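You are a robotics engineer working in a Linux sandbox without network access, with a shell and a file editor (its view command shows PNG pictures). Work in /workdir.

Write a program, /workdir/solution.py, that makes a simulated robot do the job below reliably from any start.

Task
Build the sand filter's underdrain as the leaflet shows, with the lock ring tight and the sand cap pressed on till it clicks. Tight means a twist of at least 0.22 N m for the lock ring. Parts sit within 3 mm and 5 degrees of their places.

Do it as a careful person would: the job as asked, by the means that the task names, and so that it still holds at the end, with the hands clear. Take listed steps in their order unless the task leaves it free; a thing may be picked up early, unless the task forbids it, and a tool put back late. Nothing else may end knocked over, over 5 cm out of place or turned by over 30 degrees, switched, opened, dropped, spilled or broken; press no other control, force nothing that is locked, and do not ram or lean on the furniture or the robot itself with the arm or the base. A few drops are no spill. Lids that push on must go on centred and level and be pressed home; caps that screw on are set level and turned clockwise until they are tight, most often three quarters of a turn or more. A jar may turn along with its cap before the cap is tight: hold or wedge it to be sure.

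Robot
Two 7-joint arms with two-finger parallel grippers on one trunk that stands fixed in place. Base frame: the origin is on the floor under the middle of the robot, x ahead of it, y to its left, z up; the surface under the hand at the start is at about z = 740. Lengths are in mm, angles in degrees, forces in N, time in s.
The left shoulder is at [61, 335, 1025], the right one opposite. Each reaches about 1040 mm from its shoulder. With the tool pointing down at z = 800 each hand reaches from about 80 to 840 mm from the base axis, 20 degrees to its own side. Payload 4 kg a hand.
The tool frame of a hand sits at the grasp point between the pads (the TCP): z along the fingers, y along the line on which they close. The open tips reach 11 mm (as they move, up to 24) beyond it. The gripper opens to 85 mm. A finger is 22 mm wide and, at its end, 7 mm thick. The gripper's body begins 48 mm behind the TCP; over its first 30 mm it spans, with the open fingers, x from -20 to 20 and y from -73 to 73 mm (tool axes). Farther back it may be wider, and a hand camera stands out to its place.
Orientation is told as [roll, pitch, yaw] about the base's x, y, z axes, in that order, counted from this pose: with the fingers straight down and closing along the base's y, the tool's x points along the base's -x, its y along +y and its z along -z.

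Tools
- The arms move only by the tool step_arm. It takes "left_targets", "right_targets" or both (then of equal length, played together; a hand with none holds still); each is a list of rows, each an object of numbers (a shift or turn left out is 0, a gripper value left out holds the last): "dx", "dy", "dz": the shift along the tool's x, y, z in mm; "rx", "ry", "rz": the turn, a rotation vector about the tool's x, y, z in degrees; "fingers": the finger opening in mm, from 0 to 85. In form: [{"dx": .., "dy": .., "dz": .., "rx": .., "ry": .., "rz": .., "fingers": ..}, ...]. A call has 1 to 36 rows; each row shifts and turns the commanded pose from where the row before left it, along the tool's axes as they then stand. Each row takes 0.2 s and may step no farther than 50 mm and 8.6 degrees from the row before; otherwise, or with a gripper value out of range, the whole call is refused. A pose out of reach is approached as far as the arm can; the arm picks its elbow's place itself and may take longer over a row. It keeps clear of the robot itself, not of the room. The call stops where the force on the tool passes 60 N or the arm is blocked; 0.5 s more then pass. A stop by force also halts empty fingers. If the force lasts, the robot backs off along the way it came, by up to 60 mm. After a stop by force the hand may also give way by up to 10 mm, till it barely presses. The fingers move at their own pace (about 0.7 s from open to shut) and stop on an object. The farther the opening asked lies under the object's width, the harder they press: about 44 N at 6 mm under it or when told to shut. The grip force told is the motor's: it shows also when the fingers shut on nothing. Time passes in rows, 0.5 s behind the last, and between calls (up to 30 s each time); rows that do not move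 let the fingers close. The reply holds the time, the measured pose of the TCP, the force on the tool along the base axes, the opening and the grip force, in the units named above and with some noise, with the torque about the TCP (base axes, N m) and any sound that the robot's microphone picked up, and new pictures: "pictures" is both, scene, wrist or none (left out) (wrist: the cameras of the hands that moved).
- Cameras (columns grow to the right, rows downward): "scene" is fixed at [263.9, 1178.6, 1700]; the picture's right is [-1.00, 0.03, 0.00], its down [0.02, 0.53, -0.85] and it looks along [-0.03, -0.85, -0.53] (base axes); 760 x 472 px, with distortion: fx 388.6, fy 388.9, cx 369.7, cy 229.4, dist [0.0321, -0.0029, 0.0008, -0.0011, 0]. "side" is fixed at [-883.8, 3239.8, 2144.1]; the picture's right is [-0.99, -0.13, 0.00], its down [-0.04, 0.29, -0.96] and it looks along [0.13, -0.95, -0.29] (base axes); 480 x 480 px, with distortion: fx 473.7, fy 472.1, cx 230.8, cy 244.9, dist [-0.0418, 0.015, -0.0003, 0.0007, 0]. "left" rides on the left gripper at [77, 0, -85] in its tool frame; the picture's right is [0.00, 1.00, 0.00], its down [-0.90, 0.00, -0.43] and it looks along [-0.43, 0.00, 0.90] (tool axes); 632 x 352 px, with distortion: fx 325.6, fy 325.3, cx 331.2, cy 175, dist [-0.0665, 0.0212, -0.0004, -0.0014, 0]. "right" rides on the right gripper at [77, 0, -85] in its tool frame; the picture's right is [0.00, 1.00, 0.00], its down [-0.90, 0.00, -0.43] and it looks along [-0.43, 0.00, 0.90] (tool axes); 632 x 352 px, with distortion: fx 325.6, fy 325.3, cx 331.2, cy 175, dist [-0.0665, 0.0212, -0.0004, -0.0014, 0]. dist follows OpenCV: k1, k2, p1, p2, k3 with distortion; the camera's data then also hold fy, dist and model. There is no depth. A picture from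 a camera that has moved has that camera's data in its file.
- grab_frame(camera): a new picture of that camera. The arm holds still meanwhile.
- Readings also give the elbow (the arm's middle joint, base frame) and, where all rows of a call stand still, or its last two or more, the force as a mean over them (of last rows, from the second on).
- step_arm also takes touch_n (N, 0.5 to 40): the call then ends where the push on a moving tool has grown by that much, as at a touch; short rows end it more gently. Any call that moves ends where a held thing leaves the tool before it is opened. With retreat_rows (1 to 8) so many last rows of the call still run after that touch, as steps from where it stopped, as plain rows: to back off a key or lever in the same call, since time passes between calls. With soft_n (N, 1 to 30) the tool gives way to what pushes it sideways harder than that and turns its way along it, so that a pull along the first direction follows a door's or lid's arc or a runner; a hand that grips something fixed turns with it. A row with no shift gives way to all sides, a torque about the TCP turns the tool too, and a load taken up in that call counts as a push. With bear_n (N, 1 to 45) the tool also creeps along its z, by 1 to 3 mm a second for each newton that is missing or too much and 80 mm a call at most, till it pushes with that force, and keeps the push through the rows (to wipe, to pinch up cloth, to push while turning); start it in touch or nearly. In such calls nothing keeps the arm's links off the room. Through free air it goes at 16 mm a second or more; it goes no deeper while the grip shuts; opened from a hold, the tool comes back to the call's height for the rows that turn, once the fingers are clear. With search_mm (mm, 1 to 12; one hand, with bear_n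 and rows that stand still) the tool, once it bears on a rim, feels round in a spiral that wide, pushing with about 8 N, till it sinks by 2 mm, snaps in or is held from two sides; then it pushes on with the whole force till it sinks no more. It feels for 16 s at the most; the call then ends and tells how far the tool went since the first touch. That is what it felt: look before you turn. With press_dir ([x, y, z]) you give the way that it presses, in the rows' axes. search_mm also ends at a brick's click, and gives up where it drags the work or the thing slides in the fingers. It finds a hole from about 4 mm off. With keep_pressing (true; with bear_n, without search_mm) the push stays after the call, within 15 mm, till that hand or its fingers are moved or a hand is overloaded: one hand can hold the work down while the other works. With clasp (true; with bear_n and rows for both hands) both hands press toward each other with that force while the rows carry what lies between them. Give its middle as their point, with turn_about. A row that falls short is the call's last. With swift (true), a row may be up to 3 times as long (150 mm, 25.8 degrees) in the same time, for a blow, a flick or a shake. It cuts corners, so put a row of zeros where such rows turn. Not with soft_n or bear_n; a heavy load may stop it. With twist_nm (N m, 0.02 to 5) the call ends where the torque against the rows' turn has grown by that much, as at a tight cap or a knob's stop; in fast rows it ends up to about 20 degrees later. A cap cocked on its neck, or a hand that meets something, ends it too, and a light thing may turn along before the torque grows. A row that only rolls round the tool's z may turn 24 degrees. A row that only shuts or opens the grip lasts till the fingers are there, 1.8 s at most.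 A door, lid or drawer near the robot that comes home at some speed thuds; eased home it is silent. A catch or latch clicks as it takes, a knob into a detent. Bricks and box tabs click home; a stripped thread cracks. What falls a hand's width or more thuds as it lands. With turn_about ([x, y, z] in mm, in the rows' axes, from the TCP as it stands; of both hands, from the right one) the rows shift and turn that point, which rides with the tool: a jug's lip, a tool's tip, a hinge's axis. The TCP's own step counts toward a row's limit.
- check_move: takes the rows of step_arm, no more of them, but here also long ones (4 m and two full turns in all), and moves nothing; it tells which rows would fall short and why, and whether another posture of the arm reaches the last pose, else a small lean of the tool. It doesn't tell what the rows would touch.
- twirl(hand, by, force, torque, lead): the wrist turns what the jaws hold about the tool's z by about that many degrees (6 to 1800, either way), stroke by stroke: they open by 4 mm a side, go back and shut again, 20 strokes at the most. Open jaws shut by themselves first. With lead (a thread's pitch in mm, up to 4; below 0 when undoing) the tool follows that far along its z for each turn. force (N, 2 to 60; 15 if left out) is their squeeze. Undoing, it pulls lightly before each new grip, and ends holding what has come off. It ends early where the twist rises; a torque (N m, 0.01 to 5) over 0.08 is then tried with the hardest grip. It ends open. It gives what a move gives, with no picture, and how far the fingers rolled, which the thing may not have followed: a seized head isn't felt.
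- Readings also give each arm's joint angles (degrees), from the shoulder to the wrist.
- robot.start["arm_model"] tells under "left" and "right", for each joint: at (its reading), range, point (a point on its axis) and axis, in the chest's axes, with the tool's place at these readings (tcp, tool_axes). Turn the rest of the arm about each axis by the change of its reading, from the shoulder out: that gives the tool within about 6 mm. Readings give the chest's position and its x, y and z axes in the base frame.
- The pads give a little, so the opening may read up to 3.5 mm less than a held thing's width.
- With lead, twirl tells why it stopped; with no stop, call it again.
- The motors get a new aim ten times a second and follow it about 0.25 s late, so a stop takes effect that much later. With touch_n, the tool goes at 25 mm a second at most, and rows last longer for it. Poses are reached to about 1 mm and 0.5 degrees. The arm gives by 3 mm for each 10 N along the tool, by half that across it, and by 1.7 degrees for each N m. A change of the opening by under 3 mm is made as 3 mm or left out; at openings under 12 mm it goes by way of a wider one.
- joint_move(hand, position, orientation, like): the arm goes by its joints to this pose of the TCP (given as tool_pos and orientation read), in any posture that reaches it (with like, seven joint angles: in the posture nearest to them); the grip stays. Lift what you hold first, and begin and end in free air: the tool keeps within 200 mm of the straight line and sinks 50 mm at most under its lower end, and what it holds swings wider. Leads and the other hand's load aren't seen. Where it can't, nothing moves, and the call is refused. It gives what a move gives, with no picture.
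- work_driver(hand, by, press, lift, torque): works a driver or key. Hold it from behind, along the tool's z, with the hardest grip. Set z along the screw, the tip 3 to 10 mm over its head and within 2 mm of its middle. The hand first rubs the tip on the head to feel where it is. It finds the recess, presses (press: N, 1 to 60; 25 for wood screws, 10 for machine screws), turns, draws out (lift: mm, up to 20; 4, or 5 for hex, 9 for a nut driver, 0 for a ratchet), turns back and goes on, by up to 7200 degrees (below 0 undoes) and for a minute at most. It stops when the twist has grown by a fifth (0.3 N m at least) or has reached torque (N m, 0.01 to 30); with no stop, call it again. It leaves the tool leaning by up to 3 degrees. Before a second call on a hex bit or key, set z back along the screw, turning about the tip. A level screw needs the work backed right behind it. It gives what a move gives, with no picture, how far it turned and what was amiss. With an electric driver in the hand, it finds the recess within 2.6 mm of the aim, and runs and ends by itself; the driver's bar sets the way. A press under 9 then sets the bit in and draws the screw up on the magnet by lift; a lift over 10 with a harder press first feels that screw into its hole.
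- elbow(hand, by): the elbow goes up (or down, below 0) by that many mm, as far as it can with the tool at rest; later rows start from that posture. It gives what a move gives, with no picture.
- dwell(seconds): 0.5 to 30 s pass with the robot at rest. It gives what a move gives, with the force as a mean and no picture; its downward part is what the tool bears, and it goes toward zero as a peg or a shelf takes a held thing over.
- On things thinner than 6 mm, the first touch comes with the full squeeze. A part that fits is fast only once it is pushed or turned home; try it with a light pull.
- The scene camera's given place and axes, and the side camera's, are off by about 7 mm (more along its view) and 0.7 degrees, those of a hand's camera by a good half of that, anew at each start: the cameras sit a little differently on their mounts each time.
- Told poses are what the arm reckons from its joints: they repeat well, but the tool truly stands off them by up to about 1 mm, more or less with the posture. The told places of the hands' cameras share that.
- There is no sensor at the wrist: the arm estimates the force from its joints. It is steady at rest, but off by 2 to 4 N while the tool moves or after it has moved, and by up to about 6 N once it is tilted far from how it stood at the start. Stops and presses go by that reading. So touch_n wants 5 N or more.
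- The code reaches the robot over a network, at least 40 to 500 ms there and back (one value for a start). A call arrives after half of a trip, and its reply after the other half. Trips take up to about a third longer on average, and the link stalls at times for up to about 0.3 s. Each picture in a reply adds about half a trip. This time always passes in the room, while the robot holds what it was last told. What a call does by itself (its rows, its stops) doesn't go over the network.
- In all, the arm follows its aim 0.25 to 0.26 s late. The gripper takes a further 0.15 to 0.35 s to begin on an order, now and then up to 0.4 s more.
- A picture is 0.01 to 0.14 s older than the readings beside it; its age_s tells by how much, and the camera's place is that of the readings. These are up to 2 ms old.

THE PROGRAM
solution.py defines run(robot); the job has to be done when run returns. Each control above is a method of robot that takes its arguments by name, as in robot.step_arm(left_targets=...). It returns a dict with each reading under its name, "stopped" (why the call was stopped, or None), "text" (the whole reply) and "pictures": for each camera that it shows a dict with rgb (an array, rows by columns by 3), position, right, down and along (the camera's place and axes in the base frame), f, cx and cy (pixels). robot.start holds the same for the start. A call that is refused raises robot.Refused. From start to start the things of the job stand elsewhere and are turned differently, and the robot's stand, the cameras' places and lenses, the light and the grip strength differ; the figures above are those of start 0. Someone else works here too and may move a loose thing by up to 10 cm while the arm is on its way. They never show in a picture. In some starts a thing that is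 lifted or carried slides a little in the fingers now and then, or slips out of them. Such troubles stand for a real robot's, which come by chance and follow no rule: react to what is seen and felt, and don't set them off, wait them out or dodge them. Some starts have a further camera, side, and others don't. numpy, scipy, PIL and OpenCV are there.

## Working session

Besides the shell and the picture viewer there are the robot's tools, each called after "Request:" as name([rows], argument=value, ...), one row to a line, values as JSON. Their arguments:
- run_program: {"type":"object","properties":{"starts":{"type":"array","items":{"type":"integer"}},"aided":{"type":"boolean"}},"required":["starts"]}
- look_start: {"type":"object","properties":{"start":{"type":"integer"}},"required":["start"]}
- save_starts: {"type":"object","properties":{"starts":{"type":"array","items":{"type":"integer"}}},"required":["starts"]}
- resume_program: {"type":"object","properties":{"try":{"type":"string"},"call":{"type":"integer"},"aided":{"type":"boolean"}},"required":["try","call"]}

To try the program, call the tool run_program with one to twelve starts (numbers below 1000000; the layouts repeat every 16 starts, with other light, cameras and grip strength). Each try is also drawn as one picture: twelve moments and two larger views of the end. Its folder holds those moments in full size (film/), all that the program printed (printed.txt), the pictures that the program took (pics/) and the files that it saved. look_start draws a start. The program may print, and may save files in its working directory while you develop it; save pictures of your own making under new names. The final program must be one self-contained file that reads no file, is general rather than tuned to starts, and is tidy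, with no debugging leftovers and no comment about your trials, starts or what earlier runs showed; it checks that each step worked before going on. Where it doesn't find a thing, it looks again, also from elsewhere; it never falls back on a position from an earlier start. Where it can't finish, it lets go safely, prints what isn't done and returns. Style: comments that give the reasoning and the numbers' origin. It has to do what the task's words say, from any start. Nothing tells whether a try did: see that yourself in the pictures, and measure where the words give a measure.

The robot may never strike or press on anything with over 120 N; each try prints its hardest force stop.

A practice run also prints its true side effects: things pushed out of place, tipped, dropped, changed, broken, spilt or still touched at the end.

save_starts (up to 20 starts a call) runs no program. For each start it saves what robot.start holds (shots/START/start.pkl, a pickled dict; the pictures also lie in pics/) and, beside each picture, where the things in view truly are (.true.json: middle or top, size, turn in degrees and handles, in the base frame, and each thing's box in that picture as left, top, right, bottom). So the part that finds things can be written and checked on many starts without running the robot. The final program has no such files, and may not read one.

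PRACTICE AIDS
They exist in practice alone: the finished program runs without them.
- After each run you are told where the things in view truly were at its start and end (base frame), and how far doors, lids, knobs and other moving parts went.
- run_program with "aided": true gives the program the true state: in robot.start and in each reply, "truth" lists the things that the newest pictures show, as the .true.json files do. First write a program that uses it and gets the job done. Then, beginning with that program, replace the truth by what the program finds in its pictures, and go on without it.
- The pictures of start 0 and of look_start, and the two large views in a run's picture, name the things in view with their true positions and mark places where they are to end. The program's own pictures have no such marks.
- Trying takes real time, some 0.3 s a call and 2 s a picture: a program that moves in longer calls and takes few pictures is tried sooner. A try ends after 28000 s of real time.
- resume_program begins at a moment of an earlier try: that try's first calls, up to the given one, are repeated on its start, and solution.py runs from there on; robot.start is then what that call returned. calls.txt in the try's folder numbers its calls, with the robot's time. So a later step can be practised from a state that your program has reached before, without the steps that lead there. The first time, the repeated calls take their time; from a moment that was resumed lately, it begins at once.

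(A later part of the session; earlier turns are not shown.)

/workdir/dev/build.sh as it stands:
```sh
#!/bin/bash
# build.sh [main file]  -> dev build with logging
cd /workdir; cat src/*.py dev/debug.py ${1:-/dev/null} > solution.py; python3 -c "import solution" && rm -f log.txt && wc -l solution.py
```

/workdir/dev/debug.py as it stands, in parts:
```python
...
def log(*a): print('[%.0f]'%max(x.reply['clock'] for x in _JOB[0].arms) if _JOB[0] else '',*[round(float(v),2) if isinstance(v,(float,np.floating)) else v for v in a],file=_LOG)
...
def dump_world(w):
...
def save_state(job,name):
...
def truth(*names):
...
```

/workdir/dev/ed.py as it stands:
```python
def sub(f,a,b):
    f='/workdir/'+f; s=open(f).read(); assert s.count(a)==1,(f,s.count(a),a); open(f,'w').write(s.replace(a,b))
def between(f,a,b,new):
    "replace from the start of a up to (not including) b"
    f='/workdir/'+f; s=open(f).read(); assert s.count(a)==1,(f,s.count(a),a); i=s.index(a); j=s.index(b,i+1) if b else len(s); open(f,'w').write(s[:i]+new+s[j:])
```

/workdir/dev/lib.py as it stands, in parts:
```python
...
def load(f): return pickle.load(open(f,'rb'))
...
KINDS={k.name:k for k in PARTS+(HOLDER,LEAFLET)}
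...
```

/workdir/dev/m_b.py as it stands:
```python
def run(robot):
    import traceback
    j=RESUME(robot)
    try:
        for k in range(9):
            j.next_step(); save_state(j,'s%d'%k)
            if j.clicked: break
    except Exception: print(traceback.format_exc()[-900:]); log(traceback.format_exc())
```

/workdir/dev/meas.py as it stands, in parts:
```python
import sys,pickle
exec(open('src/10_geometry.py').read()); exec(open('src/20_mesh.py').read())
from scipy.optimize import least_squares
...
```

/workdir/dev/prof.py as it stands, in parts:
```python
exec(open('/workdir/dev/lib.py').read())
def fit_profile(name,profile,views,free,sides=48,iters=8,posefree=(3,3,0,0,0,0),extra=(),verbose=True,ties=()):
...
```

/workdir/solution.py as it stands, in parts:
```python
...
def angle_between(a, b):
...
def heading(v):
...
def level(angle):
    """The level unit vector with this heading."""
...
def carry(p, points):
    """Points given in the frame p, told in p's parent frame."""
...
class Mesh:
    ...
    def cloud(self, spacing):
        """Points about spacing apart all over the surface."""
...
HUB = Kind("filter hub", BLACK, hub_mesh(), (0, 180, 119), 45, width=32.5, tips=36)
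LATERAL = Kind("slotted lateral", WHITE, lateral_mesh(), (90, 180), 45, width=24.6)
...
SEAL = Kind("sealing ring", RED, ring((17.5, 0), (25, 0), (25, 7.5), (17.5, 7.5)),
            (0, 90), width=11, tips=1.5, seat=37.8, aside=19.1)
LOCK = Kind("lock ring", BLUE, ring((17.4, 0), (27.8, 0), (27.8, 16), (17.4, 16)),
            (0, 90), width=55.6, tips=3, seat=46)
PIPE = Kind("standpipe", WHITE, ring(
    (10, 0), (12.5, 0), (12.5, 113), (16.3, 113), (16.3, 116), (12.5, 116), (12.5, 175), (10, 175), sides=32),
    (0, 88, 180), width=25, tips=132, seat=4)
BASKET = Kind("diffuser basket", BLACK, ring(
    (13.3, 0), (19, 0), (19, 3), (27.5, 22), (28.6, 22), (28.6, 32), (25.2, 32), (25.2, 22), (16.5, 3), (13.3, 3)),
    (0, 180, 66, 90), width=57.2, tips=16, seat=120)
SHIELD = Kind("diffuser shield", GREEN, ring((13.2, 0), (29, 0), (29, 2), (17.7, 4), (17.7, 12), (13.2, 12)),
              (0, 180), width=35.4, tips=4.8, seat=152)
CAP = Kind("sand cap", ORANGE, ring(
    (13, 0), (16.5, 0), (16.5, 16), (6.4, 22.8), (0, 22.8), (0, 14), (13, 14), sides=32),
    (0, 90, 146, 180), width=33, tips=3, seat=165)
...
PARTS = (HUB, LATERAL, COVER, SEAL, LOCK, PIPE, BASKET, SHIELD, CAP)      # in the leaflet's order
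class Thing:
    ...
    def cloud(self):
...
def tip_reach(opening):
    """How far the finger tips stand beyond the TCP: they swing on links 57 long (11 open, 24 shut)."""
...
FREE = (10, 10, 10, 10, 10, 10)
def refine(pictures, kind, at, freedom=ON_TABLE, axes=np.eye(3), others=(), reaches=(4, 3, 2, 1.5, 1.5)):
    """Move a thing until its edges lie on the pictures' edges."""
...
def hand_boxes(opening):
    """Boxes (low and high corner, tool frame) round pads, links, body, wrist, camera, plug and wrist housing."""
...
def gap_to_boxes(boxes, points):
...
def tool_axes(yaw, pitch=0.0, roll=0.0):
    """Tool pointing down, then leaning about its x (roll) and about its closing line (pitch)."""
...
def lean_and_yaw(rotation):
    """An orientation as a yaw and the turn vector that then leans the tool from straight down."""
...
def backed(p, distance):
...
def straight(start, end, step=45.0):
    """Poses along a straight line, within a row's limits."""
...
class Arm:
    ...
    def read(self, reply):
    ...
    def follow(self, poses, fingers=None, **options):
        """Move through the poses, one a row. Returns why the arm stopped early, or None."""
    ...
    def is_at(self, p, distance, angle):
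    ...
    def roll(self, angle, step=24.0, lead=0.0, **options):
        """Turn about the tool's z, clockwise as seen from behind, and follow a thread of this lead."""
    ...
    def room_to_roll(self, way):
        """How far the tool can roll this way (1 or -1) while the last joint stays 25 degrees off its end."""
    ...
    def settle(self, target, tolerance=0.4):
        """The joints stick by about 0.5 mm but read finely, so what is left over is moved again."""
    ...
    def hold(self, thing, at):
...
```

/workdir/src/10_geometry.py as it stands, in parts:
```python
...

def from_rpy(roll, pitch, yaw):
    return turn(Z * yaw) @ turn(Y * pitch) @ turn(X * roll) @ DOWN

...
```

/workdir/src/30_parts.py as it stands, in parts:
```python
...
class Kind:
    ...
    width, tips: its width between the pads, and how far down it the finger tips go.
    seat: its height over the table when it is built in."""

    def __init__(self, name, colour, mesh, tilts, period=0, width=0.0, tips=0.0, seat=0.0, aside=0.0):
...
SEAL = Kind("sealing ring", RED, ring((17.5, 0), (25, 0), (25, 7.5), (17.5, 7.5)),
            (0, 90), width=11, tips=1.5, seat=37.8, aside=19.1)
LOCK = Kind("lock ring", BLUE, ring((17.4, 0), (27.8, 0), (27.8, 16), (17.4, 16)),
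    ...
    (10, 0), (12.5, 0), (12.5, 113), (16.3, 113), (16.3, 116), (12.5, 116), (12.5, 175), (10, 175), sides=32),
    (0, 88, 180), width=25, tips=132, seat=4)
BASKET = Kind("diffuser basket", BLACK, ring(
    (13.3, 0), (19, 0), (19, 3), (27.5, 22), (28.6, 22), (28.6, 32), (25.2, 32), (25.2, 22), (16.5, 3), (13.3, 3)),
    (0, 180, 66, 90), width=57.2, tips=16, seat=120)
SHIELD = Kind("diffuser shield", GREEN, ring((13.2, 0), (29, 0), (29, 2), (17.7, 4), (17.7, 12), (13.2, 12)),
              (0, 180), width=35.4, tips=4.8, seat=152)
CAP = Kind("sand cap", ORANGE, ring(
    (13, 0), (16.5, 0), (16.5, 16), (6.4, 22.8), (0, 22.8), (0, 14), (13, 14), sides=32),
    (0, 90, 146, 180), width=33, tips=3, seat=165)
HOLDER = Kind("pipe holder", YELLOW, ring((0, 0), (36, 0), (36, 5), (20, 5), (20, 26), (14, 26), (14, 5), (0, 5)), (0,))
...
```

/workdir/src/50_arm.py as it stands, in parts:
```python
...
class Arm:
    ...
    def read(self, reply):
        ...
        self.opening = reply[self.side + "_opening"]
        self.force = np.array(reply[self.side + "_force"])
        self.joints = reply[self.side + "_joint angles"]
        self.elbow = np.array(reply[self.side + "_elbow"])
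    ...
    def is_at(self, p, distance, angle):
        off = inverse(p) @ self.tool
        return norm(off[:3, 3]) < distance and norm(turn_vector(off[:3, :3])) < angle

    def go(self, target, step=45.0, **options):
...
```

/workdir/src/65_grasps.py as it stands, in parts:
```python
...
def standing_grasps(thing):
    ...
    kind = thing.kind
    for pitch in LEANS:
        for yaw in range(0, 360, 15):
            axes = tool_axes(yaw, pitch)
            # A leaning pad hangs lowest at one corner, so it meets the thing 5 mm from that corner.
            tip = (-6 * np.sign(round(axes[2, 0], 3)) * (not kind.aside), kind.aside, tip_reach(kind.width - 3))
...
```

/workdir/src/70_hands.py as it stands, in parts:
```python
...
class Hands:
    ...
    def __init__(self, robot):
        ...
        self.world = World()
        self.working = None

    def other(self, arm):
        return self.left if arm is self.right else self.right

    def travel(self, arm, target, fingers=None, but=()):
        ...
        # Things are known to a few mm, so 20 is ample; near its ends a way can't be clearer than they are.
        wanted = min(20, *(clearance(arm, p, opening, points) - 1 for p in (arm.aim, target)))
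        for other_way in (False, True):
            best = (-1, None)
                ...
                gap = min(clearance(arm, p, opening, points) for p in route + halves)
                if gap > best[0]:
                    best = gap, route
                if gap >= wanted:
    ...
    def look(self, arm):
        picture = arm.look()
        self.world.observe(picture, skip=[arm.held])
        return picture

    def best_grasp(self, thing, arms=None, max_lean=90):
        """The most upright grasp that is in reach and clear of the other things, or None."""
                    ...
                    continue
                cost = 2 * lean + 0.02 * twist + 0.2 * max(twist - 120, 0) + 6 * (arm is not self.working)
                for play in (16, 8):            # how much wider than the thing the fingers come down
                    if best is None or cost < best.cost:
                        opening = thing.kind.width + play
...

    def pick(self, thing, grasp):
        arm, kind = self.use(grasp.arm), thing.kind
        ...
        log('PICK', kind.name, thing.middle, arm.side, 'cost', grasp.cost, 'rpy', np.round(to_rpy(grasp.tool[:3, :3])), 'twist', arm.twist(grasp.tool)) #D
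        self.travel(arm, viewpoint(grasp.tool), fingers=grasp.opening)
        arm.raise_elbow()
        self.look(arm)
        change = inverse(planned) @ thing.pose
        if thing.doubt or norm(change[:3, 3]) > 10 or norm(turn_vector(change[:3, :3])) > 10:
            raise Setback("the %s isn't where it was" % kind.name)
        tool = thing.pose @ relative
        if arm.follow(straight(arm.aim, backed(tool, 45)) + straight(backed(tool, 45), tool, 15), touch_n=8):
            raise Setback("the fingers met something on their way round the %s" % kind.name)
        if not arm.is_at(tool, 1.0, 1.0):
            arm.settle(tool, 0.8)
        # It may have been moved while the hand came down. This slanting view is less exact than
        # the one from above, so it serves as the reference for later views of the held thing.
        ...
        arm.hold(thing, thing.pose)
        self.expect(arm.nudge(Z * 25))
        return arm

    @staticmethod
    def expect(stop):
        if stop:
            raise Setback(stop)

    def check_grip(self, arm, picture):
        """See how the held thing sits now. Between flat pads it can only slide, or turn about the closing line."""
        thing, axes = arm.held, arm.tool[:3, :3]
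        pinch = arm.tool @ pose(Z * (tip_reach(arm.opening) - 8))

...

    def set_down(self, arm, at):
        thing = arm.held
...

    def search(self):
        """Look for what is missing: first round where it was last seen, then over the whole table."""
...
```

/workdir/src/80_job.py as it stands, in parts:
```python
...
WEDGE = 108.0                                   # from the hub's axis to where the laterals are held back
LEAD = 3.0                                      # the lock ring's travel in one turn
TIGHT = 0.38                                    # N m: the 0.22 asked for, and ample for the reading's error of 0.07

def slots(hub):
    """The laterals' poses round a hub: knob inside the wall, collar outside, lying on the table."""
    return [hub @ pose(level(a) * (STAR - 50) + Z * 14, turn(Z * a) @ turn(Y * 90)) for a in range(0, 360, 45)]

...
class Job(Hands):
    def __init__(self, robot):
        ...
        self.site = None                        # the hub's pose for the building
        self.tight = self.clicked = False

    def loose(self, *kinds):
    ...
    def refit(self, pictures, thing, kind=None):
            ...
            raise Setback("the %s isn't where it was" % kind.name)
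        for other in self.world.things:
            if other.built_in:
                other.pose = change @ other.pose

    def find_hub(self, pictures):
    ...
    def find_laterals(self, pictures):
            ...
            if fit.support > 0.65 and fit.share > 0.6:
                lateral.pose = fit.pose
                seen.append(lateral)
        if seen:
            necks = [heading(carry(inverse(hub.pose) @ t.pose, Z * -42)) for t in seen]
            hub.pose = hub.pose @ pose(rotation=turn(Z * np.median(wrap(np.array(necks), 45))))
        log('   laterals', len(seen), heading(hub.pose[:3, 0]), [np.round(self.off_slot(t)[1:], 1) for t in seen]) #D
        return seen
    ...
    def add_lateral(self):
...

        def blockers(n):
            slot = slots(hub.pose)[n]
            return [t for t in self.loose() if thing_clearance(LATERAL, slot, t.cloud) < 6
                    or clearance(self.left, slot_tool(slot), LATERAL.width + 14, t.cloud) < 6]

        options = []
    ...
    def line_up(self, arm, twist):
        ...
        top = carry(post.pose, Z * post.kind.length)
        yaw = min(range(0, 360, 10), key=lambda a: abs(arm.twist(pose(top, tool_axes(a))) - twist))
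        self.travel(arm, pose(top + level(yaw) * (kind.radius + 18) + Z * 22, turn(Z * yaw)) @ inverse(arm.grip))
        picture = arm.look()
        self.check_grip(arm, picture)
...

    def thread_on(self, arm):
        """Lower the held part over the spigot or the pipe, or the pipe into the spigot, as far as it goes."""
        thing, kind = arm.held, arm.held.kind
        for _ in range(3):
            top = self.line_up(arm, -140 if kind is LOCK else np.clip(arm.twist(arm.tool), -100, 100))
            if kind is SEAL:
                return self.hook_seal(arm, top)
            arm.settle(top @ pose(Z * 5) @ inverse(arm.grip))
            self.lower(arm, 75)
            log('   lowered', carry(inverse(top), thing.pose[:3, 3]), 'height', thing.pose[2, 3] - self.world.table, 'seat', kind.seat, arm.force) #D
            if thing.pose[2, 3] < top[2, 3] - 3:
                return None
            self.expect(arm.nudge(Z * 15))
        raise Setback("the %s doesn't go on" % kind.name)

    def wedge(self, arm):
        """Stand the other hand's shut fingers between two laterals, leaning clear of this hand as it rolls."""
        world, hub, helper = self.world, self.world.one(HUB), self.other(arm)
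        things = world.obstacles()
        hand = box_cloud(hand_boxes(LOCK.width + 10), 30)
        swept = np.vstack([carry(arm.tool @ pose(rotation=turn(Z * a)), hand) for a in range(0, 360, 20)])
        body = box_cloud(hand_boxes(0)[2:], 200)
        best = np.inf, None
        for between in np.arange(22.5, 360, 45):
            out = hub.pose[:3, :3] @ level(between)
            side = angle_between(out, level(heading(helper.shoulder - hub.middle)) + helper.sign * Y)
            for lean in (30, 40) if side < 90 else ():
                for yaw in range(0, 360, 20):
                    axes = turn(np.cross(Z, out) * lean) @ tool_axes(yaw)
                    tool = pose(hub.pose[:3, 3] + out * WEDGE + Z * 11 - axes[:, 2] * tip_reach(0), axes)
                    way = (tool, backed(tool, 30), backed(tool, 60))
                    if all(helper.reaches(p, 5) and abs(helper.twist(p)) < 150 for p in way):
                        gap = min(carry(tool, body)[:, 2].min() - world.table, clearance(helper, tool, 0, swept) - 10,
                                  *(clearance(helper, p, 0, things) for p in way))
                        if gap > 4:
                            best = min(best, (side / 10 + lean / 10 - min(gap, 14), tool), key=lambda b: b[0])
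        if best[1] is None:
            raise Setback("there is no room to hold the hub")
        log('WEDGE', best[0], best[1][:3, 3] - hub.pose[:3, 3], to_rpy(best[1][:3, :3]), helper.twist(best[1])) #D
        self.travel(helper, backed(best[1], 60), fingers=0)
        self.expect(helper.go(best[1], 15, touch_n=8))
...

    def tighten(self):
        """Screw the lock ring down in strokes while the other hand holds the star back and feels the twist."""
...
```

View /tmp/a.png

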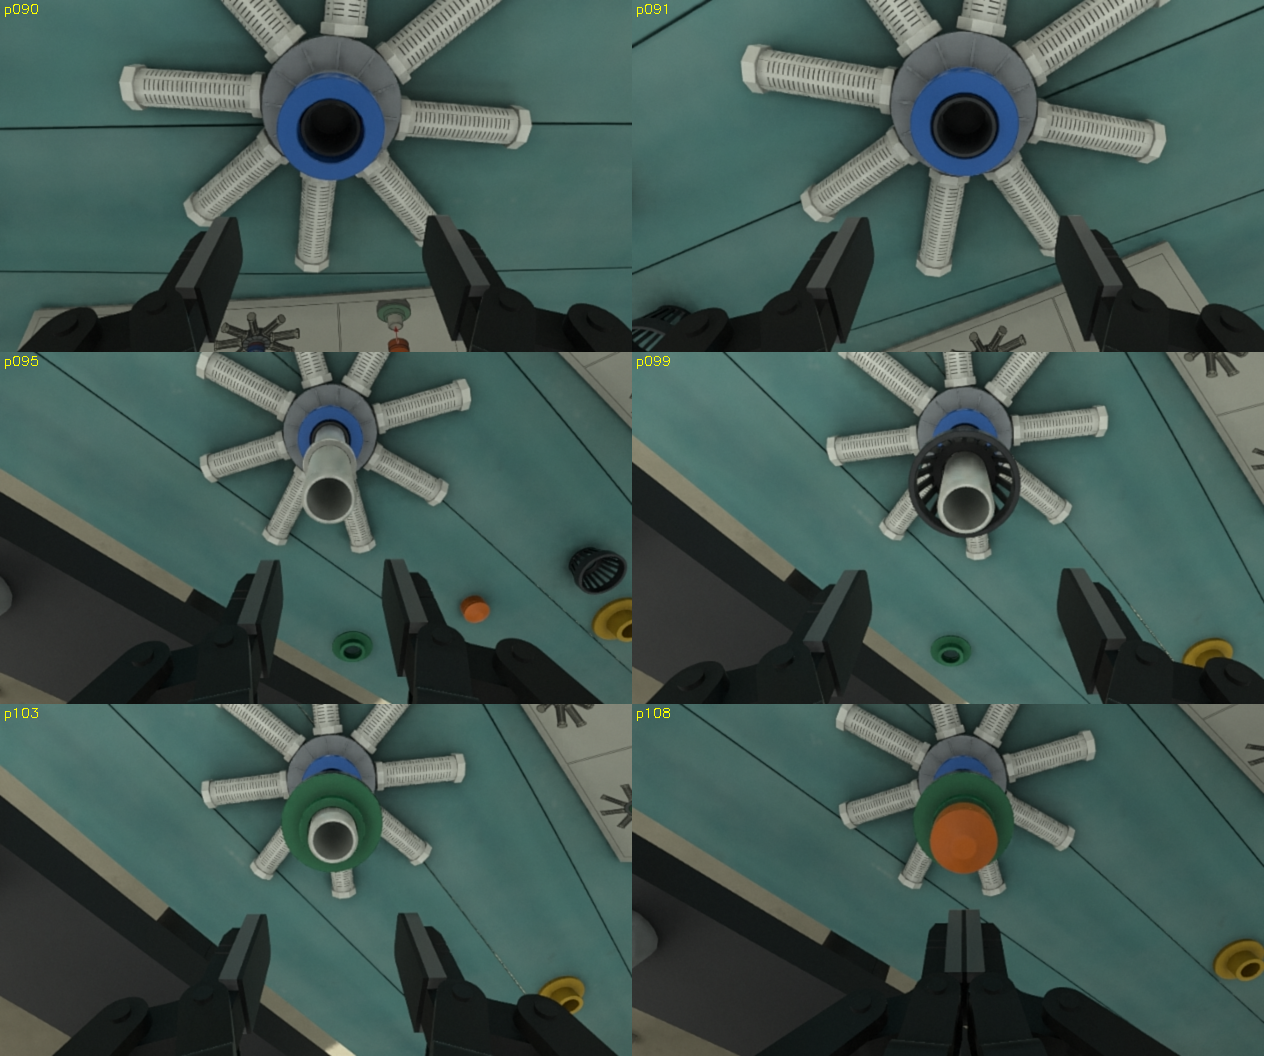

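```bash
cd /workdir
cat > /tmp/e.py <<'EOF'
import sys; sys.path.insert(0,'/workdir/dev')
from ed import *
f='src/30_parts.py'
sub(f,'tips=1.5, seat=37.8,','tips=1.5, seat=38,')
sub(f,'tips=132, seat=4)','tips=132, seat=34)')
sub(f,'tips=16, seat=120)','tips=16, seat=149)')
sub(f,'tips=4.8, seat=152)','tips=4.8, seat=181)')
sub(f,'tips=3, seat=165)','tips=3, seat=197.5)')
sub(f,'''    seat: its height over the table when it is built in."""''','''    seat: its height over the table when it is built in.
    aside: how far its axis lies off the fingers' middle, if it is taken by its wall."""''')

f='src/70_hands.py'
sub(f,'''        self.working = None

    def other''','''        self.working = None
        self.misses = []                        # grasps that didn't work

    def other''')
sub(f,'''        wanted = min(20, *(clearance(arm, p, opening, points) - 1 for p in (arm.aim, target)))
''','''        wanted = np.clip(min(clearance(arm, p, opening, points) for p in (arm.aim, target)) - 1, 0.5, 20)
''')
sub(f,'''                if gap > best[0]:
                    best = gap, route''','''                if gap >= best[0]:
                    best = gap, route''')
sub(f,'''                cost = 2 * lean + 0.02 * twist + 0.2 * max(twist - 120, 0) + 6 * (arm is not self.working)
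''','''                cost = 2 * lean + 0.02 * twist + 0.2 * max(twist - 120, 0) + 6 * (arm is not self.working)
                cost += 15 * sum(miss.arm is arm and alike(miss.tool, tool, 20, 40) for miss in self.misses)
''')
sub(f,'''        self.travel(arm, viewpoint(grasp.tool), fingers=grasp.opening)
        arm.raise_elbow()
        self.look(arm)
        change = inverse(planned) @ thing.pose
        if thing.doubt or norm(change[:3, 3]) > 10 or norm(turn_vector(change[:3, :3])) > 10:
''','''        self.misses.append(grasp)               # until it has worked
        self.travel(arm, viewpoint(grasp.tool), fingers=grasp.opening)
        arm.raise_elbow()
        self.look(arm)
        if thing.doubt or not alike(planned, thing.pose, 10, 10):
''')
sub(f,'''        self.expect(arm.nudge(Z * 25))
        return arm
''','''        self.expect(arm.nudge(Z * 25))
        self.misses.pop()
        return arm
''')
between(f,'''    def set_down(self, arm, at):''','''    def search(self):''','''    def set_down(self, arm, at, checked=True):
        thing = arm.held
        self.travel(arm, shifted(at, Z * 25) @ inverse(arm.grip))
        if checked:
            self.check_grip(arm, self.look(arm))
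            if thing_clearance(thing.kind, at, self.world.obstacles(but=[thing])) < 4:
                raise Setback("the place for the %s is taken" % thing.kind.name)
        got = self.lower(arm, 32)
        log('   set down', got, thing.pose[:3, 3], 'wanted', at[:3, 3]) #D
        thing.pose = shifted(thing.pose, Z * (at[2, 3] - thing.pose[2, 3]))
        self.let_go(arm)
        self.look(arm)

    def withdraw(self, arm):
        """Take stock of what a hand holds after a setback, and draw it back till it is clear of everything."""
        arm.rest()
        thing = arm.held
        if thing is not None and arm.opening < thing.kind.width - 6:
            print("The %s slipped out of the fingers." % thing.kind.name)
            arm.held, thing.doubt = None, 100.0
            thing.pose = thing.kind.resting(np.append(thing.middle[:2], self.world.table), thing.kind.tilts[0], 0)
        elif thing is None and arm.opening > 3 and arm.squeeze > 3:
            arm.set_fingers(arm.opening + 14)
        points = self.world.obstacles(but=[arm.held])
        way = -arm.aim[:3, 2] if arm.held is None else Z
        clear = [d for d in range(0, 151, 10) if clearance(arm, shifted(arm.aim, way * d), arm.opening, points) > 12]
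        distance = max(min(clear, default=150), self.world.table + 70 - arm.aim[2, 3])
        if distance > 0:
            arm.go(arm.within_reach(shifted(arm.aim, way * distance)), 15)

''')
f='src/10_geometry.py'
sub(f,'''def from_rpy(''','''def alike(a, b, distance, angle):
    """Whether two poses lie within this distance and angle of each other."""
    off = inverse(a) @ b
    return norm(off[:3, 3]) < distance and norm(turn_vector(off[:3, :3])) < angle


def from_rpy(''')
f='src/50_arm.py'
sub(f,'''        off = inverse(p) @ self.tool
        return norm(off[:3, 3]) < distance and norm(turn_vector(off[:3, :3])) < angle
''','''        return alike(p, self.tool, distance, angle)
''')
sub(f,'''        self.force = np.array(reply[self.side + "_force"])
''','''        self.squeeze = reply[self.side + "_finger_force"]
        self.force = np.array(reply[self.side + "_force"])
''')
EOF
python3 /tmp/e.py; grep -n "is_at" src/*.py
```

```text
src/50_arm.py:106:            if self.reply["stopped"] or "bear_n" in options or not self.is_at(chunk[-1], 3, 2):
src/50_arm.py:112:    def is_at(self, p, distance, angle):
src/70_hands.py:38:            if arm.is_at(target, 5, 3):
src/70_hands.py:151:        if not arm.is_at(tool, 1.0, 1.0):
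```

```bash
cd /workdir; cat > /tmp/e.py <<'EOF'
import sys; sys.path.insert(0,'/workdir/dev')
from ed import *
f='src/80_job.py'
between(f,'LEAD = 3.0','\n\ndef slots','''THREAD, LEAD = 55.5, 3.0                        # where the lock ring meets its thread, and its travel in one turn
TIGHT = 0.32                                    # N m: the 0.22 asked for, and ample for the reading's error of 0.07
# A lateral swings about its neck, 42 from its middle, and the neck has 0.75 of play:
# up to this angle its middle stays within the 3 mm allowed.
SKEW = 3.0
''')
sub(f,'''        self.tight = self.clicked = False
''','''        self.tight = self.clicked = self.straight = False
''')
sub(f,'''        for other in self.world.things:
            if other.built_in:
                other.pose = change @ other.pose
''','''        shift = norm(fit.pose[:3, 3] - thing.pose[:3, 3])
        for other in self.world.things:
            if other.built_in:
                other.pose = change @ other.pose
        if shift > 12:
            self.world.one(HUB).built_in = bool(self.built(LATERAL))      # a bare hub is put back on the site
            raise Setback("the hub has been moved")
''')
sub(f,'''        picture = arm.look()
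        self.check_grip(arm, picture)
        slot = slots(self.find_hub([picture]).pose)[n]
        tool, out = slot @ inverse(arm.grip), slot[:3, 2]
''','''        picture = self.look(arm)
        self.check_grip(arm, picture)
        slot = slots(self.find_hub([picture]).pose)[n]
        if blockers(n, 3) not in ([], [lateral]):
            raise Setback("something lies before the notch")
        tool, out = slot @ inverse(arm.grip), slot[:3, 2]
''')
sub(f,'''        def blockers(n):
            slot = slots(hub.pose)[n]
            return [t for t in self.loose() if thing_clearance(LATERAL, slot, t.cloud) < 6
                    or clearance(self.left, slot_tool(slot), LATERAL.width + 14, t.cloud) < 6]
''','''        def blockers(n, gap=6):
            slot = slots(hub.pose)[n]
            return [t for t in self.loose() if thing_clearance(LATERAL, slot, t.cloud) < gap
                    or gap_to_boxes(hand_boxes(LATERAL.width + 14), carry(inverse(slot_tool(slot)), t.cloud)) < gap]
''')
sub(f,'''        lateral.pose = fit.pose

    def line_up''','''        lateral.pose = fit.pose
        if fit.support < 0.6 or norm(lateral.middle - slot[:3, 3]) > 6:
            lateral.built_in, lateral.doubt = False, 30.0
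            raise Setback("a lateral doesn't lie in its notch")

    def line_up''')
between(f,'    def thread_on(self, arm):','    def wedge(self, arm):','''    def thread_on(self, arm):
        """Lower the held part over the spigot or the pipe, or the pipe into the spigot, down to where it rests."""
        thing, kind = arm.held, arm.held.kind
        rest = self.world.table + (THREAD if kind is LOCK else kind.seat)
        first = -140 if kind is LOCK else np.clip(arm.twist(arm.tool), -100, 100)
        # Further tries look from other sides, from where a picture errs in other ways.
        for twist in first - np.copysign((0, 70, 140), first):
            top = self.line_up(arm, twist)
            if kind is SEAL:
                return self.hook_seal(arm, top)
            arm.settle(top @ pose(Z * 5) @ inverse(arm.grip))
            self.lower(arm, thing.pose[2, 3] - rest + 5)
            log('   lowered', carry(inverse(top), thing.pose[:3, 3]), 'height', thing.pose[2, 3] - self.world.table, 'seat', kind.seat, arm.force) #D
            if thing.pose[2, 3] < rest + 4:     # a held part's height is known to about 2.5 mm
                return None
            self.expect(arm.nudge(Z * (top[2, 3] + 15 - thing.pose[2, 3]), step=10))
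        raise Setback("the %s doesn't go on" % kind.name)

    def seat_of(self, kind, height):
        """The pose at this height on the hub's axis, or on the pipe's if the part rides on that."""
        post = self.built(PIPE) if kind in (BASKET, SHIELD, CAP) else self.built(HUB)
        return post.pose @ pose(Z * (self.world.table + height - post.pose[2, 3]))

    def confirm(self, arm, thing, height):
        """See that a part which has been let go sits level and centred at this height."""
        seat = self.seat_of(thing.kind, height)
        fit = refine([arm.look()], thing.kind, seat, FREE, others=self.world.others(thing))
        off, tilt = fit.pose[:3, 3] - seat[:3, 3], angle_between(fit.pose[:3, 2], seat[:3, 2])
        log('   seated', fit.support, fit.share, off, tilt) #D
        truth(thing.kind.name, 'filter hub') #D
        # One picture gives the height to about 2 mm and the tilt to 3 degrees; the limits are twice that and more.
        thing.built_in = fit.support > 0.55 and norm(off) < 5.5 and tilt < 8
        thing.pose = seat if thing.built_in else fit.pose
        if not thing.built_in:
            thing.doubt = 30.0
            raise Setback("the %s isn't on its seat" % thing.kind.name)

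    def add_part(self, thing):
        grasp = self.best_grasp(thing, max_lean=0)
        if grasp is None:
            return self.relocate(thing)
        arm, height = self.pick(thing, grasp), thing.kind.seat
        self.thread_on(arm)
        if thing.kind is LOCK:                  # a third of a turn, so that it stays level when it is let go
            arm.nudge(-Z * 1.5)
            arm.roll(120, lead=LEAD, twist_nm=0.4)
            height = THREAD - LEAD / 3
        self.let_go(arm)
        return self.confirm(arm, thing, height)

''')
between(f,'    def tighten(self):',None,'''    def screw_stroke(self, arm, ring):
        """Grip the ring and turn it as far as the wrist goes. Returns whether it has met its seat."""
        arm.set_fingers(LOCK.width - 11)
        if arm.opening < LOCK.width - 6:
            raise Setback("the fingers didn't close on the lock ring")
        arm.nudge(-Z * 1.5)                     # about 3 N, to keep the thread in touch
        room, start, stop = arm.room_to_roll(1), arm.tool, None
        # A stop comes a third of a second late, so the last 1.6 mm are turned slowly.
        fast = np.clip((ring.pose[2, 3] - self.world.table - LOCK.seat - 1.6) / LEAD * 360, 0, room)
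        if fast:
            stop = arm.roll(fast, lead=LEAD, twist_nm=0.5)
        if not stop and fast < room:
            stop = arm.roll(room - fast, 1.5, LEAD, twist_nm=0.25)
        turned = (heading((inverse(start) @ arm.tool)[:3, 0]) + 10) % 360 - 10
        ring.pose = shifted(ring.pose, -Z * LEAD * turned / 360)
        log('   stroke', room, fast, turned, stop, ring.pose[2, 3] - self.world.table, arm.tool[:3, 3]) #D
        return bool(stop)

    def tighten(self):
        """Screw the lock ring down in strokes while the other hand holds the star back and feels the twist."""
        hub, ring, arm = self.built(HUB), self.built(LOCK), self.use(self.working)

        def over_ring(yaw):
            return pose(ring.pose[:3, 3] + Z * (LOCK.tips + tip_reach(LOCK.width)), tool_axes(yaw))

        yaw = min(range(0, 360, 10), key=lambda a: abs(arm.twist(over_ring(a)) + 140))
        self.travel(arm, viewpoint(over_ring(yaw)), fingers=LOCK.width + 12)
        picture = arm.look()
        self.find_hub([picture])
        self.find_laterals([picture])
        self.come_down(arm, over_ring(yaw))
        helper = self.wedge(arm)
        lever, idle = carry(helper.tool, Z * 18) - hub.pose[:3, 3], helper.force
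        for _ in range(9):                      # five strokes make the three turns; the ring may slip in the fingers
            # A stop by torque lets the arm go slack, so the twist is built up again in plain steps.
            for step in range(1, 13) if self.screw_stroke(arm, ring) else ():
                self.expect(arm.roll(1))
                helper.read(arm.reply)
                twist = np.cross(helper.force - idle, lever)[2] / 1000
                log('   twist', twist, arm.reply[arm.side + '_torque'][2]) #D
                if twist > TIGHT:
                    print("The lock ring holds a twist of %.2f N m." % twist)
                    self.expect(arm.roll(-step))
                    return self.release_ring(arm, ring)
            arm.set_fingers(LOCK.width + 11)
            self.expect(arm.go(pose((*arm.tool[:2, 3], over_ring(0)[2, 3]), tool_axes(lean_and_yaw(arm.tool[:3, :3])[1]))))
            self.expect(arm.roll(-arm.room_to_roll(-1)))
        raise Setback("the lock ring doesn't get tight")

    def release_ring(self, arm, ring):
        helper = self.other(arm)
        self.expect(helper.go(backed(helper.aim, 70)))
        self.park(helper)
        # The laterals have 6 degrees of play and trail when the hub turns. Turned on till all
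        # of them trail, and then back by just over half of that play, they point straight out.
        arm.roll(12, 3)
        arm.roll(-4, 1)
        shift = np.append(arm.tool[:2, 3] - ring.pose[:2, 3], 0)
        for thing in self.world.things:
            if thing.built_in:
                thing.pose = shifted(thing.pose, shift)
        arm.hold(ring, ring.pose)
        self.let_go(arm)
        ring.pose = self.seat_of(LOCK, LOCK.seat)
        picture = arm.look()
        # A ring that is stopped more than 3 mm short looks 2 % too large, which is under a pixel; it is felt instead.
        self.find_hub([picture])
        self.find_laterals([picture])
        self.tight = True
        truth('lateral', 'filter hub', 'lock') #D

    def press_cap(self):
        """Press on the cap's top with the shut fingers, harder and harder, till it is heard to click."""
        arm, cap = self.use(self.working), self.built(CAP)
        tool = pose(carry(cap.pose, Z * CAP.length) + Z * tip_reach(0), tool_axes(lean_and_yaw(arm.aim[:3, :3])[1]))
        self.travel(arm, backed(tool, 12), fingers=0)
        arm.settle(backed(tool, 8), 0.6)
        if self.lower(arm, 16) > 13:
            raise Setback("the fingers didn't meet the cap")
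        for push in (15, 25, 35, 45):
            if not self.heard_click():
                arm.follow([arm.aim] * 8, bear_n=push)
                log('   press', push, arm.tool[2, 3] - tip_reach(0) - self.world.table, arm.force, arm.sounds) #D
        if not self.heard_click():
            arm.nudge(-Z * 16, step=2)          # the arm gives 3 mm for each 10 N: up to about 53 N
        self.clicked = self.heard_click()
        self.expect(arm.go(viewpoint(arm.aim)))
        self.confirm(arm, cap, CAP.seat)
        if not self.clicked:
            raise Setback("the cap didn't click")

    def heard_click(self):
        return any(re.search("snap|click", sound) for arm in self.arms for sound in arm.sounds)

    def straighten(self, lateral):
        """Straddle a lateral near its end and shut the fingers to just over its width, in line with its notch."""
        slot, points = self.off_slot(lateral)[0], self.world.obstacles(but=[lateral])
        tips = carry(slot, Z * 22) - Z * 7
        for arm in sorted(self.arms, key=lambda a: a is not self.working):
            for pitch in (0, 10, 20):           # the camera points outward, and the hand may lean away from the basket
                axes = tool_axes(heading(slot[:3, 2]) + 180, pitch)
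                tool = pose(tips - axes[:, 2] * tip_reach(LATERAL.width), axes)
                way = (tool, backed(tool, 25), backed(tool, 50))
                if all(arm.reaches(p) and abs(arm.twist(p)) < 160 and clearance(arm, p, 50, points) > 8 for p in way):
                    self.travel(self.use(arm), backed(tool, 50), fingers=50)
                    self.come_down(arm, tool)
                    arm.set_fingers(LATERAL.width + 1.5)
                    arm.set_fingers(LATERAL.width + 14)
                    return self.expect(arm.go(backed(tool, 50), 15))
        raise Setback("the fingers can't get at a crooked lateral")

    def inspect(self):
        """Look at the finished work from three sides, and set crooked laterals straight."""
        arm, hub, pictures = self.use(self.working), self.built(HUB), []
        for twist in sorted((-120, 0, 120), key=lambda t: t * np.copysign(1, -arm.twist(arm.tool))):
            yaw = heading(hub.middle - arm.shoulder) + 180 - twist
            self.travel(arm, arm.within_reach(pose(hub.pose[:3, 3] + Z * 280 + level(yaw) * -45, tool_axes(yaw))), fingers=85)
            pictures.append(arm.look())
        self.find_hub(pictures)
        seen = self.find_laterals(pictures)
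        truth('lateral', 'filter hub', 'lock', 'cover', 'seal', 'pipe', 'basket', 'shield', 'cap') #D
        crooked = [t for t in seen if abs(self.off_slot(t)[2]) > SKEW]
        for lateral in crooked:
            self.straighten(lateral)
        if len(seen) < 8:
            raise Setback("only %d laterals are seen in their places" % len(seen))
        self.straight = not crooked

    def next_step(self):
        if self.world.missing():
            return self.search()
        if self.loose(HUB):
            return self.place_hub()
        if self.loose(LATERAL):
            return self.add_lateral()
        if self.built(LOCK) and not self.tight:
            return self.tighten()
        if self.loose():
            return self.add_part(min(self.loose(), key=lambda t: PARTS.index(t.kind)))
        if not self.clicked:
            return self.press_cap()
        return self.inspect()

    def recover(self):
        """After a setback: both hands clear, and what is still held set down on a free spot."""
        for arm in sorted(self.arms, key=lambda a: a is self.working):
            self.withdraw(arm)
            if arm is not self.working:
                self.park(arm)
            elif arm.held is not None:
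                self.set_down(arm, self.free_spot(arm, arm.held, arm.grip), checked=False)
            else:
                self.look(arm)

    def left_to_do(self):
        todo = ["build in: " + t.kind.name for t in self.loose()] + ["find: " + kind.name for kind in self.world.missing()]
        checks = ((self.tight, "tighten the lock ring"), (self.clicked, "press the cap on"), (self.straight, "check the laterals"))
        return todo + [text for done, text in checks if not done]

    def build(self):
        """Take step after step, until the job is done or a dozen steps in a row have brought it no further."""
        shortest, idle, setback = np.inf, 0, False
        while self.left_to_do() and idle < 14:
            try:
                if setback:
                    self.recover()
                setback = False
                self.next_step()
            except (Setback, self.robot.Refused) as why:
                print("Setback:", why)
                log('SETBACK', why) #D
                setback = True
            left = len(self.left_to_do())
            shortest, idle = min(left, shortest), 0 if left < shortest else idle + 1
            mark(self) #D

    def finish(self):
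        """Leave the hands empty and clear of the work."""
        for arm in self.arms:
            try:
                self.withdraw(arm)
                if arm.held is not None:
                    self.set_down(arm, self.free_spot(arm, arm.held, arm.grip), checked=False)
                self.park(arm)
            except (Setback, self.robot.Refused) as why:
                print("Setback:", why)
                if arm.held is not None:
                    arm.nudge(-Z * (arm.held.cloud[:, 2].min() - self.world.table), touch_n=7)
                    self.let_go(arm)


def run(robot):
    job = Job(robot)
    job.prepare()
    job.build()
    job.finish()
    todo = job.left_to_do()
    print("Not done: " + "; ".join(todo) if todo else "The underdrain is built.")
''')
sub(f,'''        # A ring that is stopped more than 3 mm short looks 2 % too large, which is under a pixel; it is felt instead.
''','')
f='src/70_hands.py'
sub(f,'''        if arm.follow(straight(arm.aim, backed(tool, 45)) + straight(backed(tool, 45), tool, 15), touch_n=8):
            raise Setback("the fingers met something on their way round the %s" % kind.name)
        if not arm.is_at(tool, 1.0, 1.0):
            arm.settle(tool, 0.8)
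''','''        self.come_down(arm, tool)
''')
sub(f,'''    def pick(self, thing, grasp):''','''    @staticmethod
    def come_down(arm, tool):
        """Bring the open fingers round a thing, the last 45 mm along their own line."""
        if arm.follow(straight(arm.aim, backed(tool, 45)) + straight(backed(tool, 45), tool, 15), touch_n=8):
            raise Setback("the fingers met something on their way down")
        if not arm.is_at(tool, 1.0, 1.0):
            arm.settle(tool, 0.8)

    def pick(self, thing, grasp):''')
s=open('/workdir/dev/debug.py').read()
s+='''
_M=[0]
def mark(job):
    _M[0]+=1; save_state(job,'s%02d'%_M[0])
_run=run
def run(robot):
    import traceback
    try: _run(robot)
    except Exception: print(traceback.format_exc()[-1200:]); log(traceback.format_exc())
_prepare=Job.prepare
def _prepare2(self): _prepare(self); dump_world(self.world); save_state(self,'s00')
Job.prepare=_prepare2
'''
open('/workdir/dev/debug.py','w').write(s)
open('/workdir/dev/m_b.py','w').write('''def run(robot):
    import traceback
    j=RESUME(robot)
    try: j.build(); j.finish(); print(j.left_to_do())
    except Exception: print(traceback.format_exc()[-900:]); log(traceback.format_exc())
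''')
EOF
python3 /tmp/e.py; export OMP_NUM_THREADS=1 OPENBLAS_NUM_THREADS=1; dev/build.sh; python3 -m pyflakes solution.py 2>&1 | head; ls shots/0; python3 - <<'EOF'
import json,glob
print(open(glob.glob('/workdir/shots/0/*.true.json')[0]).read()[:900] if glob.glob('/workdir/shots/0/*.true.json') else glob.glob('/workdir/shots/0/*/*'))
EOF
```

```text
1969 solution.py
python3.13: No module named pyflakes
pics
start.pkl
['/workdir/shots/0/pics/000_scene.png', '/workdir/shots/0/pics/000_left.json', '/workdir/shots/0/pics/000_left.png', '/workdir/shots/0/pics/000_side.true.json', '/workdir/shots/0/pics/000_scene.json', '/workdir/shots/0/pics/000_scene.true.json', '/workdir/shots/0/pics/000_right.true.json', '/workdir/shots/0/pics/000_right.png', '/workdir/shots/0/pics/000_left.true.json', '/workdir/shots/0/pics/000_side.json', '/workdir/shots/0/pics/000_right.json', '/workdir/shots/0/pics/000_side.png']
```

```bash
cd /workdir; cat > /tmp/e.py <<'EOF'
import sys; sys.path.insert(0,'/workdir/dev')
from ed import *
f='src/80_job.py'
sub(f,'''                    self.expect(arm.roll(-step))
                    return self.release_ring(arm, ring)
''','''                    self.expect(arm.roll(-step))
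                    if ring.pose[2, 3] > self.world.table + LOCK.seat + 3:
                        raise Setback("the lock ring binds before it is down")
                    return self.release_ring(arm, ring)
''')
EOF
python3 /tmp/e.py; head -c 700 shots/0/pics/000_scene.true.json; echo; cat > dev/t_plan.py <<'EOF'
exec(open('/workdir/dev/lib.py').read())
class R:
    class Refused(Exception): pass
def truth_world(n):
    th={}
    for s in range(n,56,16):
        for f in glob.glob(f'/workdir/shots/{s}/pics/*.true.json'):
            d=json.load(open(f)); d=d.get('things',d) if isinstance(d,dict) else d
            for t in d:
                c=t.get('centre',t.get('middle'))
                if t['name'] in KINDS and c and not any(k[0]==t['name'] and norm(np.subtract(k[1],c))<8 for k in th): th[(t['name'],tuple(c))]=t
    w=World()
    for (name,c),t in th.items():
        k=KINDS[name]
        if k is LEAFLET: at=pose(np.array([c[0],c[1],740.])-level(wrap(t['yaw'],180))*96,turn(Z*wrap(t['yaw'],180)))
        else: at=k.resting(np.array([c[0],c[1],740.]),k.tilts[0],t['yaw'])
        w.things.append(Thing(k,at))
    return w
if __name__=='__main__':
  border=load('/workdir/runs/023_start3/s0.state')['border']; print(border.min(0),border.max(0))
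  for n in range(16):
    r=R(); r.start=load(f'/workdir/shots/{n}/start.pkl'); j=Job(r); j.world=w=truth_world(n); w.border=border
    t0=time.time(); j.choose_site(); out=[]
    for t in j.loose():
        g=j.best_grasp(t,max_lean=0); ga=g or j.best_grasp(t); tag=''
        if t.kind is not HUB and j.in_star(t,j.site[:3,3]): tag+='*'
        if g is None: tag+='(none)' if ga is None else '(lean%d)'%angle_between(ga.tool[:3,2],-Z)
        if tag and ga:
            a=ga.arm; a.held=t; a.grip=inverse(ga.tool)@t.pose
            try: j.free_spot(a,t,a.grip)
            except Setback: tag+='NOSPOT'
            a.held=None
        if tag: out.append(t.kind.name.split()[-1 if t.kind not in(SEAL,LOCK) else 0]+tag)
    print(n,len(w.things),j.site[:2,3],'leaflet',w.one(LEAFLET) and (w.one(LEAFLET).pose[:2,3].round(),round(heading(w.one(LEAFLET).pose[:3,0]))),out,'%.0fs'%(time.time()-t0))
EOF
export OMP_NUM_THREADS=1 OPENBLAS_NUM_THREADS=1; python3 dev/t_plan.py
```

```text
{"time_s": 0.0, "things": [{"name": "filter hub", "centre": [582.0, -8.0, 772.0], "size": [90.0, 90.0, 64.0], "yaw": -15.0, "tilt": 0, "foot_top_z": [740.0, 804.0], "box": [264, 261, 289, 284]}, {"name": "slotted lateral", "centre": [736.0, 177.0, 754.0], "size": [100.0, 28.0, 28.0], "yaw": -77.0, "tilt": 0, "foot_top_z": [740.0, 768.0], "box": [215, 297, 226, 322]}, {"name": "slotted lateral", "centre": [629.0, 322.0, 754.0], "size": [100.0, 28.0, 28.0], "yaw": 38.0, "tilt": 0, "foot_top_z": [740.0, 768.0], "box": [225, 331, 259, 355]}, {"name": "slotted lateral", "centre": [775.0, 280.0, 754.0], "size": [100.0, 28.0, 28.0], "yaw": 164.0, "tilt": 0, "foot_top_z": [740.0, 768.0], "box": [182
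[ 248.83 -917.65] [1299.91  599.47]
0 16 [590.  10.] leaflet None ['lateral*', 'standpipe(lean24)', 'shield*'] 2s
1 16 [590.   0.] leaflet None ['lateral(lean16)', 'lateral*', 'lateral*', 'lateral(lean10)', 'lateral(lean24)', 'standpipe(lean24)', 'basket(lean8)', 'shield*'] 2s
2 18 [420.  40.] leaflet (array([835.,  28.]), -83) ['lateral*', 'lateral*', 'lateral*', 'lateral(lean0)', 'shield(lean16)', 'cap(lean8)'] 3s
3 18 [410. 110.] leaflet (array([800.,  96.]), -85) ['lateral*', 'lateral*', 'lateral*', 'lateral(lean0)', 'lateral*', 'lock(lean16)'] 4s
4 16 [410. 130.] leaflet None ['hub(lean16)', 'lateral(lean7)', 'lateral(lean0)', 'lateral*', 'standpipe(lean16)', 'shield(lean8)', 'cap(lean8)'] 2s
5 16 [ 400. -150.] leaflet None ['lateral(lean0)', 'lateral(lean0)', 'lateral(lean7)', 'lateral(lean14)', 'standpipe(lean8)'] 2s
6 16 [430. 180.] leaflet None ['lateral*', 'lateral*', 'lateral*', 'lateral(lean8)'] 2s
7 16 [450. 120.] leaflet None ['lateral*', 'lateral*(lean0)', 'lateral*'] 2s
8 16 [430.  60.] leaflet None ['lateral*', 'lateral*'] 2s
9 17 [400.  10.] leaflet None ['lateral*', 'lateral(lean0)', 'sealing*', 'standpipe(lean7)'] 2s
10 16 [400.  90.] leaflet None ['hub(lean16)', 'lateral*', 'lateral(lean7)'] 2s
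11 16 [420. 190.] leaflet None ['lateral*', 'cover(lean16)', 'shield(lean8)'] 2s
12 18 [460. 110.] leaflet (array([ 816., -169.]), 86) ['hub(none)', 'lateral*', 'lateral*', 'lateral*', 'lateral(lean16)', 'lateral*'] 7s
13 16 [400. 160.] leaflet None ['lateral*', 'lateral*', 'lateral*', 'lateral*'] 3s
14 16 [460. 130.] leaflet None ['lateral*', 'lateral(lean7)'] 2s
15 16 [570.   0.] leaflet None ['lateral(lean16)', 'lateral*', 'sealing*'] 2s
```

```bash
cd /workdir; cat > /tmp/e.py <<'EOF'
import sys; sys.path.insert(0,'/workdir/dev')
from ed import *
f='src/65_grasps.py'
sub(f,'''    for pitch in LEANS:
        for yaw in range(0, 360, 15):
            axes = tool_axes(yaw, pitch)
''','''    # The pipe is built in as it is taken, and only a lean with the camera up leaves the hub in view under it.
    for pitch in [p for p in LEANS if p >= 0 or kind is not PIPE]:
        for yaw in range(0, 360, 15):
            axes = tool_axes(yaw, pitch)
''')
f='src/80_job.py'
sub(f,'''        yaw = min(range(0, 360, 10), key=lambda a: abs(arm.twist(pose(top, tool_axes(a))) - twist))
        self.travel(arm, pose(top + level(yaw) * (kind.radius + 18) + Z * 22, turn(Z * yaw)) @ inverse(arm.grip))
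''','''        views = {a: pose(top + level(a) * (kind.radius + 18) + Z * 22, turn(Z * a)) @ inverse(arm.grip) for a in range(0, 360, 10)}
        yaw = min(views, key=lambda a: (not arm.reaches(views[a]), abs(arm.twist(views[a]) - twist)))
        self.travel(arm, views[yaw])
''')
sub(f,'''        grasp = self.best_grasp(thing, max_lean=0)
        if grasp is None:
            return self.relocate(thing)
        arm, height''','''        grasp = self.best_grasp(thing, max_lean=90 if thing.kind is PIPE else 0)
        if grasp is None:                       # a leaning grasp only fetches it to where it can be taken upright
            return self.relocate(thing)
        arm, height''')
EOF
python3 /tmp/e.py; sed -i "s/wrap(t\['yaw'\],180)/wrap(t['yaw']+90,180)/g" dev/t_plan.py; export OMP_NUM_THREADS=1 OPENBLAS_NUM_THREADS=1; python3 dev/t_plan.py; grep -h -o '"name": "leaflet[^}]*' shots/{0,1,4,5}/pics/*true.json | head; dev/build.sh
```

```text
[ 248.83 -917.65] [1299.91  599.47]
0 16 [590.  10.] leaflet None ['lateral*', 'standpipe(lean24)', 'shield*'] 2s
1 16 [590.   0.] leaflet None ['lateral(lean16)', 'lateral*', 'lateral*', 'lateral(lean10)', 'lateral(lean24)', 'standpipe(lean24)', 'basket(lean8)', 'shield*'] 2s
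2 18 [420.  40.] leaflet (array([752., -79.]), 7) ['lateral*', 'lateral*', 'lateral*', 'lateral(lean0)', 'cap(lean8)'] 2s
3 18 [520.  90.] leaflet (array([712.,  -8.]), 5) ['lateral(lean0)', 'lateral*'] 2s
4 16 [410. 130.] leaflet None ['hub(lean16)', 'lateral(lean7)', 'lateral(lean0)', 'lateral*', 'standpipe(lean16)', 'shield(lean8)', 'cap(lean8)'] 2s
5 16 [ 400. -150.] leaflet None ['lateral(lean0)', 'lateral(lean0)', 'lateral(lean7)', 'lateral(lean14)', 'standpipe(lean8)'] 2s
6 16 [430. 180.] leaflet None ['lateral*', 'lateral*', 'lateral*', 'lateral(lean8)'] 2s
7 16 [450. 120.] leaflet None ['lateral*', 'lateral*(lean0)', 'lateral*'] 2s
8 16 [430.  60.] leaflet None ['lateral*', 'lateral*'] 2s
9 17 [400.  10.] leaflet None ['lateral*', 'lateral(lean0)', 'sealing*', 'standpipe(lean7)'] 2s
10 16 [400.  90.] leaflet None ['hub(lean16)', 'lateral*', 'lateral(lean7)'] 2s
11 16 [420. 190.] leaflet None ['lateral*', 'cover(lean16)', 'shield(lean8)'] 2s
12 18 [540.  60.] leaflet (array([727., -66.]), -4) ['lateral*', 'lateral*', 'lateral*'] 2s
13 16 [400. 160.] leaflet None ['lateral*', 'lateral*', 'lateral*', 'lateral*'] 3s
14 16 [460. 130.] leaflet None ['lateral*', 'lateral(lean7)'] 2s
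15 16 [570.   0.] leaflet None ['lateral(lean16)', 'lateral*', 'sealing*'] 2s
1973 solution.py
```

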